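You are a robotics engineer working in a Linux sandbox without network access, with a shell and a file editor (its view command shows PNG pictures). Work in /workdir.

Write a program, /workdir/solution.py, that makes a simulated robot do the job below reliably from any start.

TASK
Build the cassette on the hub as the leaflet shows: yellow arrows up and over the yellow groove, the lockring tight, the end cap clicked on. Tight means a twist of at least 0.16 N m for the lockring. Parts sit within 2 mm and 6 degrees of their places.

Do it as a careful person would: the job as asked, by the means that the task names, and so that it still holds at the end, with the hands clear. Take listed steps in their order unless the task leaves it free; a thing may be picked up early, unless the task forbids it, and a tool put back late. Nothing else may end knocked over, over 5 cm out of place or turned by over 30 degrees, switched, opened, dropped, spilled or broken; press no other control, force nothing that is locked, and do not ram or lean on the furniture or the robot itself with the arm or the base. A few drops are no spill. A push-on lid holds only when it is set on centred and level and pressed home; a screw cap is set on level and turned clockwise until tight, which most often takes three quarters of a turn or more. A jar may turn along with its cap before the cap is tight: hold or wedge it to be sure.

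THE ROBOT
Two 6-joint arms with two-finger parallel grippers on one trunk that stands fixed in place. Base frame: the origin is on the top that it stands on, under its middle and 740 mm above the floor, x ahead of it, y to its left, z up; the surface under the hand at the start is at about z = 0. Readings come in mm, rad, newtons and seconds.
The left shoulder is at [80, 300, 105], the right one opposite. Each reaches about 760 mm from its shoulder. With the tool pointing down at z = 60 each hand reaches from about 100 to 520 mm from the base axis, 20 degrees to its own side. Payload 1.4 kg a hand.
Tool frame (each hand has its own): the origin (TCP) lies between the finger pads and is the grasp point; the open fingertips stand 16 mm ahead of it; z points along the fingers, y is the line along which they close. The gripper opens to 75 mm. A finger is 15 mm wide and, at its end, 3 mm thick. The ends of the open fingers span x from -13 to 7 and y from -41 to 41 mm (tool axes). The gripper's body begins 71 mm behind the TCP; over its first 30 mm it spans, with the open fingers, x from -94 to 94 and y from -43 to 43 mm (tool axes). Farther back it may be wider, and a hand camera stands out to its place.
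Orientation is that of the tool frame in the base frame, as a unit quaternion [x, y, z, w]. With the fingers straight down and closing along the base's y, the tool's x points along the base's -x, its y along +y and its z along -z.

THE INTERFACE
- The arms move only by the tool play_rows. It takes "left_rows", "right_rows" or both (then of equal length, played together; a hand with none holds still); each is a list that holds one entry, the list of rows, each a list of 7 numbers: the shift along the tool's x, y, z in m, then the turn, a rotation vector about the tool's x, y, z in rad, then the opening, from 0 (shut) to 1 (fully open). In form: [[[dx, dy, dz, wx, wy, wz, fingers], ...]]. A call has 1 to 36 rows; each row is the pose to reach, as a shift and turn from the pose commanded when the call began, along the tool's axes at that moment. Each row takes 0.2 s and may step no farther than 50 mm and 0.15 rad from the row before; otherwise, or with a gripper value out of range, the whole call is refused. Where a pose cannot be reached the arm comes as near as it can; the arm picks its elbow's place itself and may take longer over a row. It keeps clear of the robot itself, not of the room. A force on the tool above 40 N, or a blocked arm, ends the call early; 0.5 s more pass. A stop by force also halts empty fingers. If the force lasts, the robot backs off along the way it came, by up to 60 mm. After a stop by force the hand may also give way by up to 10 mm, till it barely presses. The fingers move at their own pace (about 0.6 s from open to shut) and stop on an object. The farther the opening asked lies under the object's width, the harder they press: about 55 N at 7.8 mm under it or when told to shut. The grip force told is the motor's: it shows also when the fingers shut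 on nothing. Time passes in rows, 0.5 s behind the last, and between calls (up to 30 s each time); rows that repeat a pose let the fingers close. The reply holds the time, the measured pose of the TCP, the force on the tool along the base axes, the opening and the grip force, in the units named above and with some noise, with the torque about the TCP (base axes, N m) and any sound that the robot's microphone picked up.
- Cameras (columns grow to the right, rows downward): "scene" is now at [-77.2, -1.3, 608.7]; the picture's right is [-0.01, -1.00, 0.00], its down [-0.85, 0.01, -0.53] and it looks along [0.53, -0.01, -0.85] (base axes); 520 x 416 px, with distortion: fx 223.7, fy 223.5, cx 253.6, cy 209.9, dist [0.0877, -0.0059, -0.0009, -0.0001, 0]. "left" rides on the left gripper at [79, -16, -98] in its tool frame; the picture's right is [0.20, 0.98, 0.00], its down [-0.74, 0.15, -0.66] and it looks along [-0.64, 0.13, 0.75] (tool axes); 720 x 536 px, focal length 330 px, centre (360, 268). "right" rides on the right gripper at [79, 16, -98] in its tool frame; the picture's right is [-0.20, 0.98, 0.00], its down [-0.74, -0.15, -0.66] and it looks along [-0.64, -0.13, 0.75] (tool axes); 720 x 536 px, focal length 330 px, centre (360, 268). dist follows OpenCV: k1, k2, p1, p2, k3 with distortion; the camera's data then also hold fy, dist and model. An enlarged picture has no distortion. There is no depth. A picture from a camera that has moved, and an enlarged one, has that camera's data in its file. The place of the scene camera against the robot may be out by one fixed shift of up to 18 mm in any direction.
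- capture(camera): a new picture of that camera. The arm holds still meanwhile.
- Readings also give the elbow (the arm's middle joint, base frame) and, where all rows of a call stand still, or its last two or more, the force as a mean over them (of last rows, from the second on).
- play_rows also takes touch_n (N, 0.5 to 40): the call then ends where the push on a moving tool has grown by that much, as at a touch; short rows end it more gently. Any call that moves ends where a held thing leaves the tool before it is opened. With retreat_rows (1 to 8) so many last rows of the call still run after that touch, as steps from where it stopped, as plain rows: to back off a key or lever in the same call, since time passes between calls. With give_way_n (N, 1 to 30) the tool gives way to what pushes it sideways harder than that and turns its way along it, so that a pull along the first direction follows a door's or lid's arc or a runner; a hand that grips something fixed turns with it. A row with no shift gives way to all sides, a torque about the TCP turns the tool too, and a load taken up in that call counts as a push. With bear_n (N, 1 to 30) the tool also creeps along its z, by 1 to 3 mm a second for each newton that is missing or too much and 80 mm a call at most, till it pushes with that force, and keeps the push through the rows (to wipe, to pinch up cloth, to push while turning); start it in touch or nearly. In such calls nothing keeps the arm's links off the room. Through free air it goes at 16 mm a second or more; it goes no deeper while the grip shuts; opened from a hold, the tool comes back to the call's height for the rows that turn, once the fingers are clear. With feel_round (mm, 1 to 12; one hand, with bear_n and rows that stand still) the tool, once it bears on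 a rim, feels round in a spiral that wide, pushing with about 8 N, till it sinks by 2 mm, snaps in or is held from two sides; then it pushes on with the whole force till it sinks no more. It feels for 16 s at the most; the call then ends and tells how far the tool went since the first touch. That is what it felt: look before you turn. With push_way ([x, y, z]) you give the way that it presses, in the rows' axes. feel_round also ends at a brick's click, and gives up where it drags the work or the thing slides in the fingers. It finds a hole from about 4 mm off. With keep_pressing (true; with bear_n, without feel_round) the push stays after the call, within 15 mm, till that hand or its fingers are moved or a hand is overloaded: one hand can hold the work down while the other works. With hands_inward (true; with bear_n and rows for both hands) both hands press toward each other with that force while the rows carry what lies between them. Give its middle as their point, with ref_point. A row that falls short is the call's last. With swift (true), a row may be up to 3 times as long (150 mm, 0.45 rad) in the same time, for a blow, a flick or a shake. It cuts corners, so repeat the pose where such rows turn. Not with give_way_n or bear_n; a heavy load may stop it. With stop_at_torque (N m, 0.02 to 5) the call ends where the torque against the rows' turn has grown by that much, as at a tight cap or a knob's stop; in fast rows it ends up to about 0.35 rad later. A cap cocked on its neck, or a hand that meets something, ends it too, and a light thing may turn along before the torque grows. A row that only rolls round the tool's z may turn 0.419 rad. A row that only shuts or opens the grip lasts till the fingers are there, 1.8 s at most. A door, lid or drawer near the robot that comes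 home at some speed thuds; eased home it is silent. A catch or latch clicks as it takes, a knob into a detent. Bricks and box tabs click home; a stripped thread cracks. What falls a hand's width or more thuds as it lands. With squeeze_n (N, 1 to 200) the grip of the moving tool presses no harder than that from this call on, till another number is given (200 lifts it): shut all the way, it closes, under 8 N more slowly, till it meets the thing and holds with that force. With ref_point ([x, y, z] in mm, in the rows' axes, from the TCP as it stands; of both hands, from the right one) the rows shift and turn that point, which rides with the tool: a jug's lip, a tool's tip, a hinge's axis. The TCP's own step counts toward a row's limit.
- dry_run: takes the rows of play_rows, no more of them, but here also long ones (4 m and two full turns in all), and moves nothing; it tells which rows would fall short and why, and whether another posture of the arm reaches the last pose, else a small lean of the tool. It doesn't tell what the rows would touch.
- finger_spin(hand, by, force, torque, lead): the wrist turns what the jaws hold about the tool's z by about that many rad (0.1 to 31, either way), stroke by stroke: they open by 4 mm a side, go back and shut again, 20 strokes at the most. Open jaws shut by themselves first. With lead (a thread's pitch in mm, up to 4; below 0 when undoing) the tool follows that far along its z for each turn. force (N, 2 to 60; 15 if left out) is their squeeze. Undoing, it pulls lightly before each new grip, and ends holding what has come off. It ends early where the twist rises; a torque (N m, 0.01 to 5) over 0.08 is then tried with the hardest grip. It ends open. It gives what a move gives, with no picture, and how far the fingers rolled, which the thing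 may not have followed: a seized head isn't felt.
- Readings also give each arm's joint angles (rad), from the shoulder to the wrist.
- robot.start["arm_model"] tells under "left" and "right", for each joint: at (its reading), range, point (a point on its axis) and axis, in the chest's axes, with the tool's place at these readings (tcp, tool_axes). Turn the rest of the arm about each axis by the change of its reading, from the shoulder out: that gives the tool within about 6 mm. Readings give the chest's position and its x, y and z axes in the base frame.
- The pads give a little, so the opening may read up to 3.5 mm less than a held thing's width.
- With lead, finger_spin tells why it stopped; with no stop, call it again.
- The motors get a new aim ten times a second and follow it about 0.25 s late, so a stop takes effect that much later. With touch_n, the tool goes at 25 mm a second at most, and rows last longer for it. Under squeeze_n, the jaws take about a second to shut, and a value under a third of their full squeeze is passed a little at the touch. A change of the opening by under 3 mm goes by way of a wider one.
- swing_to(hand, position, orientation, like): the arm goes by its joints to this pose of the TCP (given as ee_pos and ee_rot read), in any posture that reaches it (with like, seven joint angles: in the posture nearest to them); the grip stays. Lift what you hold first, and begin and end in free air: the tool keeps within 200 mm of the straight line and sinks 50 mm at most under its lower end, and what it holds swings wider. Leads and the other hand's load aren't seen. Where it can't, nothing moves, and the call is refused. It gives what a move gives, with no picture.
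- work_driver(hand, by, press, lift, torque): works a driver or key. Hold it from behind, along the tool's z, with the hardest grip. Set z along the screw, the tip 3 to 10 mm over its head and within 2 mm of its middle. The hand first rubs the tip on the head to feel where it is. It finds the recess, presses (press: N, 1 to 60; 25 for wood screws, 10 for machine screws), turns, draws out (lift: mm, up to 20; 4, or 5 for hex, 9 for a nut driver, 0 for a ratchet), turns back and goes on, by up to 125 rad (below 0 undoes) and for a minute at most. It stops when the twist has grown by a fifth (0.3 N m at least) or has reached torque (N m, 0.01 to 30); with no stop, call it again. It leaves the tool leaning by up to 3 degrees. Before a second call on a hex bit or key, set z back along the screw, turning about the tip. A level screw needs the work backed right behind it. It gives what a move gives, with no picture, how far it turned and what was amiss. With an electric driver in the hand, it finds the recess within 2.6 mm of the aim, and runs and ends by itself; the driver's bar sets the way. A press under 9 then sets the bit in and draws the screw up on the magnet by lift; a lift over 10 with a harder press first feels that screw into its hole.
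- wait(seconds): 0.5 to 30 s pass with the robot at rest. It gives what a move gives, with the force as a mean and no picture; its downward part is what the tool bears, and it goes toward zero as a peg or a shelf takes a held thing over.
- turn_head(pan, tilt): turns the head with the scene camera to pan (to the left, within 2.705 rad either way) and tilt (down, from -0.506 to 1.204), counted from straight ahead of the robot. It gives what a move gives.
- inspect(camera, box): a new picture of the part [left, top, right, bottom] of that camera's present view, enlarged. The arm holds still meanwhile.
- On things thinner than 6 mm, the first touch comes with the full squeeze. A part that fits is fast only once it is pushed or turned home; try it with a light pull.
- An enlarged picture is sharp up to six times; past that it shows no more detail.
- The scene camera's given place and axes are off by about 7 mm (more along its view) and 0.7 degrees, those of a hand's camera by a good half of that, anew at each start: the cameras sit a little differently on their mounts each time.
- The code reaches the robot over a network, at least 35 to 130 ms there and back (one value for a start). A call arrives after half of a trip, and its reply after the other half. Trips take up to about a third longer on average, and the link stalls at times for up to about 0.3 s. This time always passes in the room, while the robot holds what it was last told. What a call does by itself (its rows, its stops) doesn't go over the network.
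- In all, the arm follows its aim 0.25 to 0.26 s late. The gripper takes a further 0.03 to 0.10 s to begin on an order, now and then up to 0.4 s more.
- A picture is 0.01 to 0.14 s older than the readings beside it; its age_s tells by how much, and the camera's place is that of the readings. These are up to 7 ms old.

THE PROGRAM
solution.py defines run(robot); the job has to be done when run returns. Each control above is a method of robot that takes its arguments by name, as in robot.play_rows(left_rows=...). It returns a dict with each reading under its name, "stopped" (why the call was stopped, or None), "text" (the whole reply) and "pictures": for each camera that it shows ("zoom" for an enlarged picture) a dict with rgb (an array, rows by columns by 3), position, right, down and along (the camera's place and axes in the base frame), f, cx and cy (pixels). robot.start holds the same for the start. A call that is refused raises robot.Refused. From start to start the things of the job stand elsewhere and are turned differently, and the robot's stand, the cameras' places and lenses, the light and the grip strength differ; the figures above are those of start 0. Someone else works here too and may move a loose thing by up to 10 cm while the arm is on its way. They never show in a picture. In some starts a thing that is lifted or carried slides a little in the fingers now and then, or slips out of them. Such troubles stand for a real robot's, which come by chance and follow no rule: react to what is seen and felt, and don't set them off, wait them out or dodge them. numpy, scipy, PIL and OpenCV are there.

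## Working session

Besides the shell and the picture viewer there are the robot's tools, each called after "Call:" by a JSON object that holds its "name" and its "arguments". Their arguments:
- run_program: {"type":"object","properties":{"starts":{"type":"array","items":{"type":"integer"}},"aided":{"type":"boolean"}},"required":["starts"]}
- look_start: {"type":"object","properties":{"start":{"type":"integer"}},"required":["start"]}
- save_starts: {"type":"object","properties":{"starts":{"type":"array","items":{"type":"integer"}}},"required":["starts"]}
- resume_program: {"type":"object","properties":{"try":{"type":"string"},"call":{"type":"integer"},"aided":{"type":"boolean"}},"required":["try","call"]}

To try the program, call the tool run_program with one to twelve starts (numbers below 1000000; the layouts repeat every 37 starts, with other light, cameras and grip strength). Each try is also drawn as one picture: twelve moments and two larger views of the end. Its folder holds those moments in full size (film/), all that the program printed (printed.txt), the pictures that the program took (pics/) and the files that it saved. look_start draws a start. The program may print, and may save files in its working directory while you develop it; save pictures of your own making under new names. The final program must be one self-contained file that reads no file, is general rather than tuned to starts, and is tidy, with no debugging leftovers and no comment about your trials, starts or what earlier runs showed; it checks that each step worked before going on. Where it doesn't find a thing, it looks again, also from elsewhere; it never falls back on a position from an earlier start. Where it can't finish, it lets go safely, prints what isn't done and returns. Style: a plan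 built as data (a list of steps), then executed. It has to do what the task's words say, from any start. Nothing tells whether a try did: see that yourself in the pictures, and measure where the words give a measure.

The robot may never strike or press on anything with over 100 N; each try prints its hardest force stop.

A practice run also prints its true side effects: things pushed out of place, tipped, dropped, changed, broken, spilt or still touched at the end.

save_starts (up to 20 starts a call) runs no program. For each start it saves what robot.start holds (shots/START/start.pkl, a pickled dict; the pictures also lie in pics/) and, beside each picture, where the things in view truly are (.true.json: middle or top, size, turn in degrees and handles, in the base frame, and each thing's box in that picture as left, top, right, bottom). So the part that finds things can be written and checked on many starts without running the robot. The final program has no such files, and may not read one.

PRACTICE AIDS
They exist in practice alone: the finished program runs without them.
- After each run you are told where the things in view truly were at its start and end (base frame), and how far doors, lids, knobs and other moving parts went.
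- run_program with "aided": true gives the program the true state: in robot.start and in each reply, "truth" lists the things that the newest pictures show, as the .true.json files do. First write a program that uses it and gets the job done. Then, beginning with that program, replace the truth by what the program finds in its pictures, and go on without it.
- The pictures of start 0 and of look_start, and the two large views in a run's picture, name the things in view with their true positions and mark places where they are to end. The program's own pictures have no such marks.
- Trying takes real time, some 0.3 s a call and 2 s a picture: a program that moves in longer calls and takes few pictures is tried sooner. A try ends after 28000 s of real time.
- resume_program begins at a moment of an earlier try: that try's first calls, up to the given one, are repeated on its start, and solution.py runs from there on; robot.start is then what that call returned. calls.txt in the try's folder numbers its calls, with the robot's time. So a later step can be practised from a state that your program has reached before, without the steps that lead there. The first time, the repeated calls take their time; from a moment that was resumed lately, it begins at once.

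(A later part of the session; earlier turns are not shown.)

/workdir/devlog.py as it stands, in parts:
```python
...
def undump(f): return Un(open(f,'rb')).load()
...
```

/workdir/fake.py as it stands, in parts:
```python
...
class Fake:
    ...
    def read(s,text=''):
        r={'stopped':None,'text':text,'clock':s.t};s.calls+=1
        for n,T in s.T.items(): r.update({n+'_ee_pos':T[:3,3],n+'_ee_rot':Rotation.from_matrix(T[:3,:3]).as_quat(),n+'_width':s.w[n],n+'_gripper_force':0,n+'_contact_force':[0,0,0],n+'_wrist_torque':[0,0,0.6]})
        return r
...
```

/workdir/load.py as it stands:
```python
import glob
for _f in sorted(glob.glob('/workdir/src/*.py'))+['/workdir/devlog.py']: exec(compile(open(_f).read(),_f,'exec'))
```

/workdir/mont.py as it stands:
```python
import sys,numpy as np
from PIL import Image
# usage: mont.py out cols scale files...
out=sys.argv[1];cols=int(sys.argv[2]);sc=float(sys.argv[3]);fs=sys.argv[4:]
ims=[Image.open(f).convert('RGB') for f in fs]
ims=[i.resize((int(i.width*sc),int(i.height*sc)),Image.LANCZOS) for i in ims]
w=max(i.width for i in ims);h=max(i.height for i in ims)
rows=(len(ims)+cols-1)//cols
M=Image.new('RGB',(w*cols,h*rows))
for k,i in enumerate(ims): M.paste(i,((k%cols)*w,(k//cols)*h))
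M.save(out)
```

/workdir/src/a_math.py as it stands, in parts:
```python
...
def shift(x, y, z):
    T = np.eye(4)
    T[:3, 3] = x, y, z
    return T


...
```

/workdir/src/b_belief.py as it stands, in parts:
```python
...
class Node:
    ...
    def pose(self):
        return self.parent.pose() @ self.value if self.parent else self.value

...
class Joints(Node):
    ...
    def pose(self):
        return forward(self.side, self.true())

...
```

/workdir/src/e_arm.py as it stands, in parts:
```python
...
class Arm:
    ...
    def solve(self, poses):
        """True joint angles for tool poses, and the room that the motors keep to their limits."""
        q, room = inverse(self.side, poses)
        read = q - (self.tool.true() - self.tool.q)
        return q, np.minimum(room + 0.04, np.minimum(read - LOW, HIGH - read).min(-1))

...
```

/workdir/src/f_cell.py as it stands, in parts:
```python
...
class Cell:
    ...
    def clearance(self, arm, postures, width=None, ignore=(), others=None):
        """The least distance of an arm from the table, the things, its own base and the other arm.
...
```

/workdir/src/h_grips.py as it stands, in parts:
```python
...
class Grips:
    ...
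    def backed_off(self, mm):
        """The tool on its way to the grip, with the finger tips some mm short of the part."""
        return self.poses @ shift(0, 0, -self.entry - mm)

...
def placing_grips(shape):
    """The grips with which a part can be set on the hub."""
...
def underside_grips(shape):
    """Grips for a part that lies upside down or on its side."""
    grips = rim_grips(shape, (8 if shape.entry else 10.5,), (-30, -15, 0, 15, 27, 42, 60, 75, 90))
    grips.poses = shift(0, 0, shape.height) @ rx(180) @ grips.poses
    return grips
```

```bash
cd /workdir; grep IDENT runs/027_start47/dev.txt | tail -7 | cut -c1-200; ls runs/027_start47/ck8*; cat > t9.py <<'EOF'
exec(open('load.py').read())
j=undump('runs/027_start47/'+sys.argv[1]);j.__class__=Job;part=j.parts['end cap'];part.lost=False
print(part.pose()[:3,3],part.pose()[:3,2],'rack',j.rack.pose()[:3,3],'leaflet',j.leaflet.pose()[:3,3],j.leaflet.pose()[:3,1],'table',j.table.pose()[2,3])
a=j.left
for nm,g in (('tops',placing_grips(part.shape)),('unders',underside_grips(part.shape))):
    P=np.array([part.pose()@g.poses,part.pose()@g.backed_off(20),shift(0,0,30)@part.pose()@g.poses]);q,room=a.solve(P);ok=np.flatnonzero(room.min(0)>0.0)
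    c=np.array([j.clearance(a,r[ok],g.opening,(part,),[]) for r in q]);ks=np.argsort(-(c-np.array([1.5,8,8])[:,None]).min(0))[:6]
    for k in ks:
        who=[t.name for t in j.things+[j.table] if t is not j.table and t is not part and min(j.clearance(a,q[:,ok[k]],g.opening,(part,t),[])-c[:,k])<1e9 and max(j.clearance(a,q[:,ok[k]],g.opening,(part,t),[])-c[:,k])>0.01]
        print(nm,g.styles[ok[k]],'room',room[:,ok[k]],'clear',c[:,k],'z',P[0,ok[k],:3,2],'x',P[0,ok[k],:3,0],who)
EOF
python t9.py $(ls runs/027_start47/ | grep ck8 | tail -1); cd runs/027_start47/fit; ls | grep -E "^08(17|20|29)" | head -3; python /workdir/mont.py /tmp/m.png 2 1 $(ls 08[12]*.jpg | grep -E "^[0-9]+\.jpg" | tail -4)
```

```text
47 IDENT lockring seed [475.97 -63.02   2.4 ] (array([476.07, -64.55,   2.73]), array([0.  , 0.01, 1.  ]), 'yaw', 0, 'unread', False)
70 IDENT end cap seed [450.77 214.19   2.15] (array([442.35, 215.38,  10.64]), array([ 1.  , -0.05, -0.01]), 'yaw', 180, 'unread', False)
821 IDENT end cap seed [448.28 214.21   2.1 ] (array([440.66, 214.15,   8.18]), array([ 1.  , -0.06, -0.02]), 'yaw', 179, 'unread', np.False_)
824 IDENT end cap seed [448.85 213.52   2.1 ] (array([441.6 , 213.76,   5.91]), array([ 1.  , -0.05, -0.04]), 'yaw', 179, 'unread', np.False_)
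827 IDENT end cap seed [448.96 214.48   2.09] (array([457.51, 213.15,   3.05]), array([-1.  ,  0.05,  0.02]), 'yaw', 179, 'unread', False)
830 IDENT end cap seed [448.85 213.37   2.11] (array([458.04, 213.67,   4.13]), array([-1.  ,  0.05,  0.03]), 'yaw', 179, 'unread', np.False_)
runs/027_start47/ck818.pkl
runs/027_start47/ck830.pkl
runs/027_start47/ck84.pkl
[443.05 214.09  10.5 ] [ 1.   -0.05 -0.01] rack [347.5  181.64   1.66] leaflet [537.25   5.17   1.47] [ 0.06  1.   -0.  ] table 2.0759351865673943
tops 90.08 room [0.28 0.17 0.17] clear [ 3.68 31.5  32.48] z [-0.01  0.   -1.  ] x [-1.    0.05  0.01] ['25-tooth sprocket']
tops 90.08 room [0.22 0.11 0.11] clear [ 0.69 29.24 30.69] z [-0.    0.17 -0.98] x [-1.    0.05  0.01] []
tops 90.08 room [0.32 0.21 0.21] clear [ 0.67 25.7  28.05] z [-0.02 -0.17 -0.98] x [-1.    0.05  0.01] ['25-tooth sprocket']
tops 90.08 room [0.14 0.02 0.03] clear [-2.19 25.06 27.81] z [ 0.    0.34 -0.94] x [-1.    0.05  0.01] []
tops 90.08 room [0.34 0.23 0.23] clear [-2.21 21.86 24.2 ] z [-0.03 -0.34 -0.94] x [-1.    0.05  0.01] ['25-tooth sprocket']
tops 90.08 room [0.34 0.23 0.24] clear [-4.86 19.37 21.12] z [-0.04 -0.5  -0.87] x [-1.    0.05  0.01] ['next work places', '25-tooth sprocket']
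unders -29.92 room [0.32 0.24 0.34] clear [-17.24 -17.86  -6.67] z [ 0.84 -0.48 -0.26] x [-0.54 -0.72 -0.43] ['rack', '25-tooth sprocket', '17-tooth sprocket']
unders -29.92 room [0.39 0.31 0.44] clear [-19.04 -18.27  -6.03] z [ 0.85 -0.21 -0.48] x [-0.52 -0.27 -0.81] ['25-tooth sprocket', '17-tooth sprocket']
unders -29.92 room [0.36 0.29 0.41] clear [-22.12 -18.39  -6.05] z [ 0.85 -0.29 -0.44] x [-0.53 -0.41 -0.74] ['rack', '25-tooth sprocket', '17-tooth sprocket']
unders -29.92 room [0.41 0.34 0.47] clear [-22.96 -18.5   -8.31] z [ 0.85 -0.13 -0.5 ] x [-0.52 -0.13 -0.85] ['rack', '17-tooth sprocket']
unders -29.92 room [0.35 0.26 0.38] clear [-17.68 -18.55  -6.36] z [ 0.84 -0.36 -0.39] x [-0.54 -0.53 -0.66] ['rack', '25-tooth sprocket', '17-tooth sprocket']
unders -29.92 room [0.33 0.25 0.35] clear [-13.17 -18.56  -6.31] z [ 0.84 -0.43 -0.33] x [-0.54 -0.64 -0.55] ['rack', '25-tooth sprocket', '17-tooth sprocket']
0820.jpg
0820.pkl
0829.jpg
```

```bash
cd /workdir; ls; wc -l src/*.py
```

```text
G.pkl
aik.py
ba1.py
build.py
dev.py
devlog.py
eng.py
f1.py
f2.py
f3.py
f4.py
f5.py
f6.py
fake.py
fm.npy
g1.py
g2.py
g3.py
lib0.py
load.py
mont.py
old
p1.py
pics
r1.py
r2.py
resume.txt
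runs
shots
sm.py
solution.py
src
start0
sub.py
t.py
t2.py
t3.py
t4.py
t5.py
t6.py
t7.py
t8.py
t9.py
top.py
x1.py
x10.py
x11.py
x2.py
x3.py
x4.py
x5.py
x6.py
x7.py
x8.py
x9.py
   190 src/a_math.py
   119 src/b_belief.py
   280 src/c_shapes.py
   278 src/d_vision.py
   206 src/e_arm.py
   173 src/f_cell.py
   113 src/g_survey.py
    84 src/h_grips.py
   434 src/i_handling.py
   171 src/j_stacking.py
   155 src/k_finding.py
    74 src/l_closing.py
   170 src/m_job.py
  2447 total
```

```bash
cd /workdir/src; cat l_closing.py m_job.py
```

```text
# ------------------------------------------------------------------------------------- closing

STROKE_STEP, RING_SEAT, RING_PITCH = 3.5, -4.1, 1.0


class Closing(Finding):
    """Turns the lockring and pushes the end cap."""

    def arcs_from(self, arm, tools, width):
        """For tool poses on the lockring: the poses that turn it clockwise step by step, and how
        many of those can be reached in a row."""
        hub = self.hub.pose()
        poses = (hub @ rz(-STROKE_STEP * np.arange(42)) @ inv(hub))[:, None] @ tools
        q, room = arm.solve(poses)
        free = np.cumprod(room > 0.1, 0).astype(bool)
        free[::4][free[::4]] = self.clearance(arm, q[::4][free[::4]], width, self.on_hub(), []) > 10
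        return poses, np.cumprod(free, 0).sum(0)

    def take_ring(self, part):
        """Grips the lockring on the hub with the hand that can turn it farthest."""
        grips = rim_grips(part.shape, (5,), (15, 21, 27, 34, 42), "twist")
        starts, near = self.over_hub(self.height(part)) @ grips.poses, self.over_hub(self.height(part)) @ grips.backed_off(20)
        ratings = {arm: np.isfinite(self.rate(arm, near[None], grips.opening, self.on_hub(), (8,)))
                   * (self.arcs_from(arm, starts, grips.opening)[1] - 28 * grips.costs) for arm in self.arms}
        arm = max(self.arms, key=lambda arm: ratings[arm].max())
        part.value = shift(0, 0, self.height(part)) @ SEAT_TURN
        arm.hold = grips[ratings[arm].argmax()]
        self.go(arm, near[ratings[arm].argmax()], grips.opening, self.on_hub())
        self.grasp(arm, part, arm.hold)
        return arm

    def turned(self, arm, start, degrees, push=0.0):
        """Commands that turn the tool clockwise about the hub from a pose, pushing down with some newtons."""
        hub = self.hub.pose()
        postures = arm.solve(hub @ rz(-np.asarray(degrees)) @ inv(hub) @ start)[0]
        return [arm.tool.reading_for(q) + arm.lean((0, 0, -push), hub[:3, 3], q) for q in postures]

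    def stroke(self, arm, push):
        """Turns the lockring until the arm's reach or the twist ends it. Returns the degrees turned
        and whether the ring then stood a twist of well over what the task asks for."""
        start, hub = arm.pose(), self.hub.pose()
        count = int(np.clip(self.arcs_from(arm, start[None], arm.hold.opening)[1][0] - 3, 4, 36))
        aims = self.turned(arm, start, STROKE_STEP * np.arange(count + 1), push)
        arm.play(aims[:1])
        stopped = arm.play(aims[1:], stop_at_torque=0.23)["stopped"]
        here, twists = arm.pose(), []
        for lead in (0, 3, 4.5, 6, 7.5) if stopped else ():
            if max(twists, default=0) < 0.55:
                arm.play(self.turned(arm, here, [lead, lead]))
                twists.append(arm.torque[2])
        arm.play([arm.tool.q])
        return -np.degrees(offset(hub, here @ inv(start) @ hub)[5]), bool(stopped) and max(twists) > 0.45

    def leave(self, arm, part, height):
        """Lets go of a part on the hub."""
        arm.held = None
        arm.fingers_to(arm.hold.opening)
        part.put(self.hub, shift(0, 0, height) @ SEAT_TURN, spread((0.3, 0.3, 0.7), (0.5, 0.5, 0)))
        arm.glide(shift(0, 0, 20) @ arm.pose(), 8)

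    def snapped(self):
        return any(word in sound for sound in self.sounds for word in ("snap", "click"))

    def push_home(self, arm):
        """Pushes the held end cap ever harder until it snaps, and a little more."""
        rest, top = arm.tool.q, self.hub.pose()[:3, 3]
        for newtons in (3, 6, 9, 12, 15, 18, 22, 26):
            last = self.snapped()
            arm.play([rest + arm.lean((0, 0, -newtons), top)] * 2)
            if last:
                break
        arm.play(arm.ramp(arm.aim, arm.tool.q, 10))


# ----------------------------------------------------------------------------------------- job

class Job(Closing):
    """The steps of the plan. Each can be begun again from whatever a failed try has left."""

    def clear_away(self, key):
        """Moves a loose part that would end up under the cassette."""
        part = self.parts[key]
        self.find(part)
        if norm(part.pose()[:2, 3] - self.hub.pose()[:2, 3]) < 130:
            self.stand_up(part)

    def read_arrows(self, *keys):
        """Sees how some sprockets are turned, and looks for those that are not in their holders."""
        parts = [self.parts[key] for key in keys]
        self.study([part for part in parts if part.unread and not part.lost])
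        for part in parts:
            if part.unread:
                self.find(part)

    def lies_on_hub(self, part):
        """Whether a part is on the hub already; if it is lost, it is looked for first."""
        if part.lost:
            self.find(part)
        move, turn = self.error(part)
        return norm(move[:2]) < 3 and move[2] < part.shape.engaged + 1.5 and norm(turn[:2]) < 12

    def pick_up(self, part):
        if part.unread or not self.fetch(part):
            if not part.shape.colour:
                return self.scoop(part)
            self.stand_up(part)
            if not self.fetch(part):
                raise Trouble(f"no hand can take the {part.name} to the hub")

    def thread_on(self, part):
        """Takes a part and works it onto the hub. Returns the hand, which still holds it."""
        self.pick_up(part)
        regrip = False
        for attempt in range(4):
            if regrip and not part.shape.colour:
                self.pass_on(part)
            arm = self.carrier(part)
            try:
                self.bring(arm, part)
                if attempt and part.shape.teeth:
                    self.read_arrow(self.close_up(self.watchers[0], part), part)
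                regrip = arm.hold.pinch and not len(self.way_down(arm, part))
                if not regrip:
                    self.thread(arm, part)
                    return arm
            except Trouble:
                if not arm.held or attempt > 1:
                    raise
                self.withdraw()
                regrip = attempt > 0
        raise Trouble(f"the {part.name} does not go on the hub")

    def mount(self, key):
        """Sets a sprocket or a spacer on the splines and sees that it lies on the stack."""
        part = self.parts[key]
        if self.lies_on_hub(part):
            part.attach(self.table, spread(0, 0))
            self.expect_seated(part)
            self.watchers = [self.scene]
        else:
            self.let_down(self.thread_on(part), part)
        for tamped, mm in enumerate((0.8, 0.8, 1.3)):
            if tamped:
                self.press(part, 2 * BORE + 4, 7)
            if any(self.seated(part, camera, mm) for camera in self.watchers):
                return
        raise Missing(part)

    def screw_on(self, key):
        """Screws the lockring down until it has been found tight at its seat twice in a row."""
        part, firm = self.parts[key], 0
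        if self.lies_on_hub(part):
            part.attach(self.hub, spread(0, 0))
        else:
            arm = self.thread_on(part)
            self.other(arm).travel(RESTING)
            self.stroke(arm, 3)
            self.leave(arm, part, -1.5)
        for _ in range(24):
            arm = self.take_ring(part)
            height = self.height(part)
            degrees, tight = self.stroke(arm, 3 * (height > -2.3))
            self.leave(arm, part, max(height - RING_PITCH * degrees / 360, RING_SEAT))
            self.spot(arm, part)
            firm = firm + 1 if tight and (not firm or degrees < 30) else 0
            if firm > 1:
                break
        if firm < 2 or self.height(part) > RING_SEAT + 1.8:
            raise Trouble("the lockring is not tight at its seat")

    def click_on(self, key):
        """Pushes the end cap on until it snaps."""
        part = self.parts[key]
        if self.lies_on_hub(part):
            part.attach(self.hub, spread(0, 0))
        else:
            self.sounds.clear()
            arm = self.thread_on(part)
            self.push_home(arm)
            self.leave(arm, part, 3.5)
            self.spot(arm, part)
        if not self.snapped():
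            self.press(part, 12, 28)
        if not self.snapped():
            raise Trouble("the end cap has not clicked")

    def stand_clear(self):
        for arm in self.arms:
            arm.travel(RESTING)

    def recover(self, trouble):
        """Frees the hands after a step has failed."""
        self.withdraw()
        for arm in self.arms:
            if arm.held:
                self.put_aside(arm)
        if isinstance(trouble, Missing):
            trouble.part.lost = True

    def perform(self, step, *arguments):
        """Tries a step until it works, and frees the hands after each failure. Returns whether it worked."""
        for _ in range(5):
            try:
                step(self, *arguments)
                return True
            except Exception as trouble:
                self.report(step, trouble)
                try:
                    self.recover(trouble)
                except Exception as further:
                    self.report(Job.recover, further)
        return False

    @staticmethod
    def report(step, trouble):
        print(f"{step.__name__}: {trouble}")


LEAFLET_ORDER = "25 s1 23 s2 21 s3 19 s4 17 s5 15 s6 14 s7 13 12 11".split()
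PLAN = [
    (Job.open_view,),
    (Job.find_fixtures,),
    (Job.calibrate,),
    (Job.clear_away, "lockring"),
    (Job.clear_away, "end cap"),
    (Job.read_arrows, "14", "13", "12", "11"),
    (Job.read_arrows, "25", "23", "21", "19", "17", "15"),
    *((Job.mount, key) for key in LEAFLET_ORDER),
    (Job.screw_on, "lockring"),
    (Job.click_on, "end cap"),
    (Job.stand_clear,),
]


def run(robot):
    job = Job(robot)
    for done, step in enumerate(PLAN):
        if not job.perform(*step):
            print("Not done:", "; ".join(" ".join([step.__name__, *arguments]) for step, *arguments in PLAN[done:]))
            job.perform(Job.stand_clear)
            return
    print("The cassette is built.")
```

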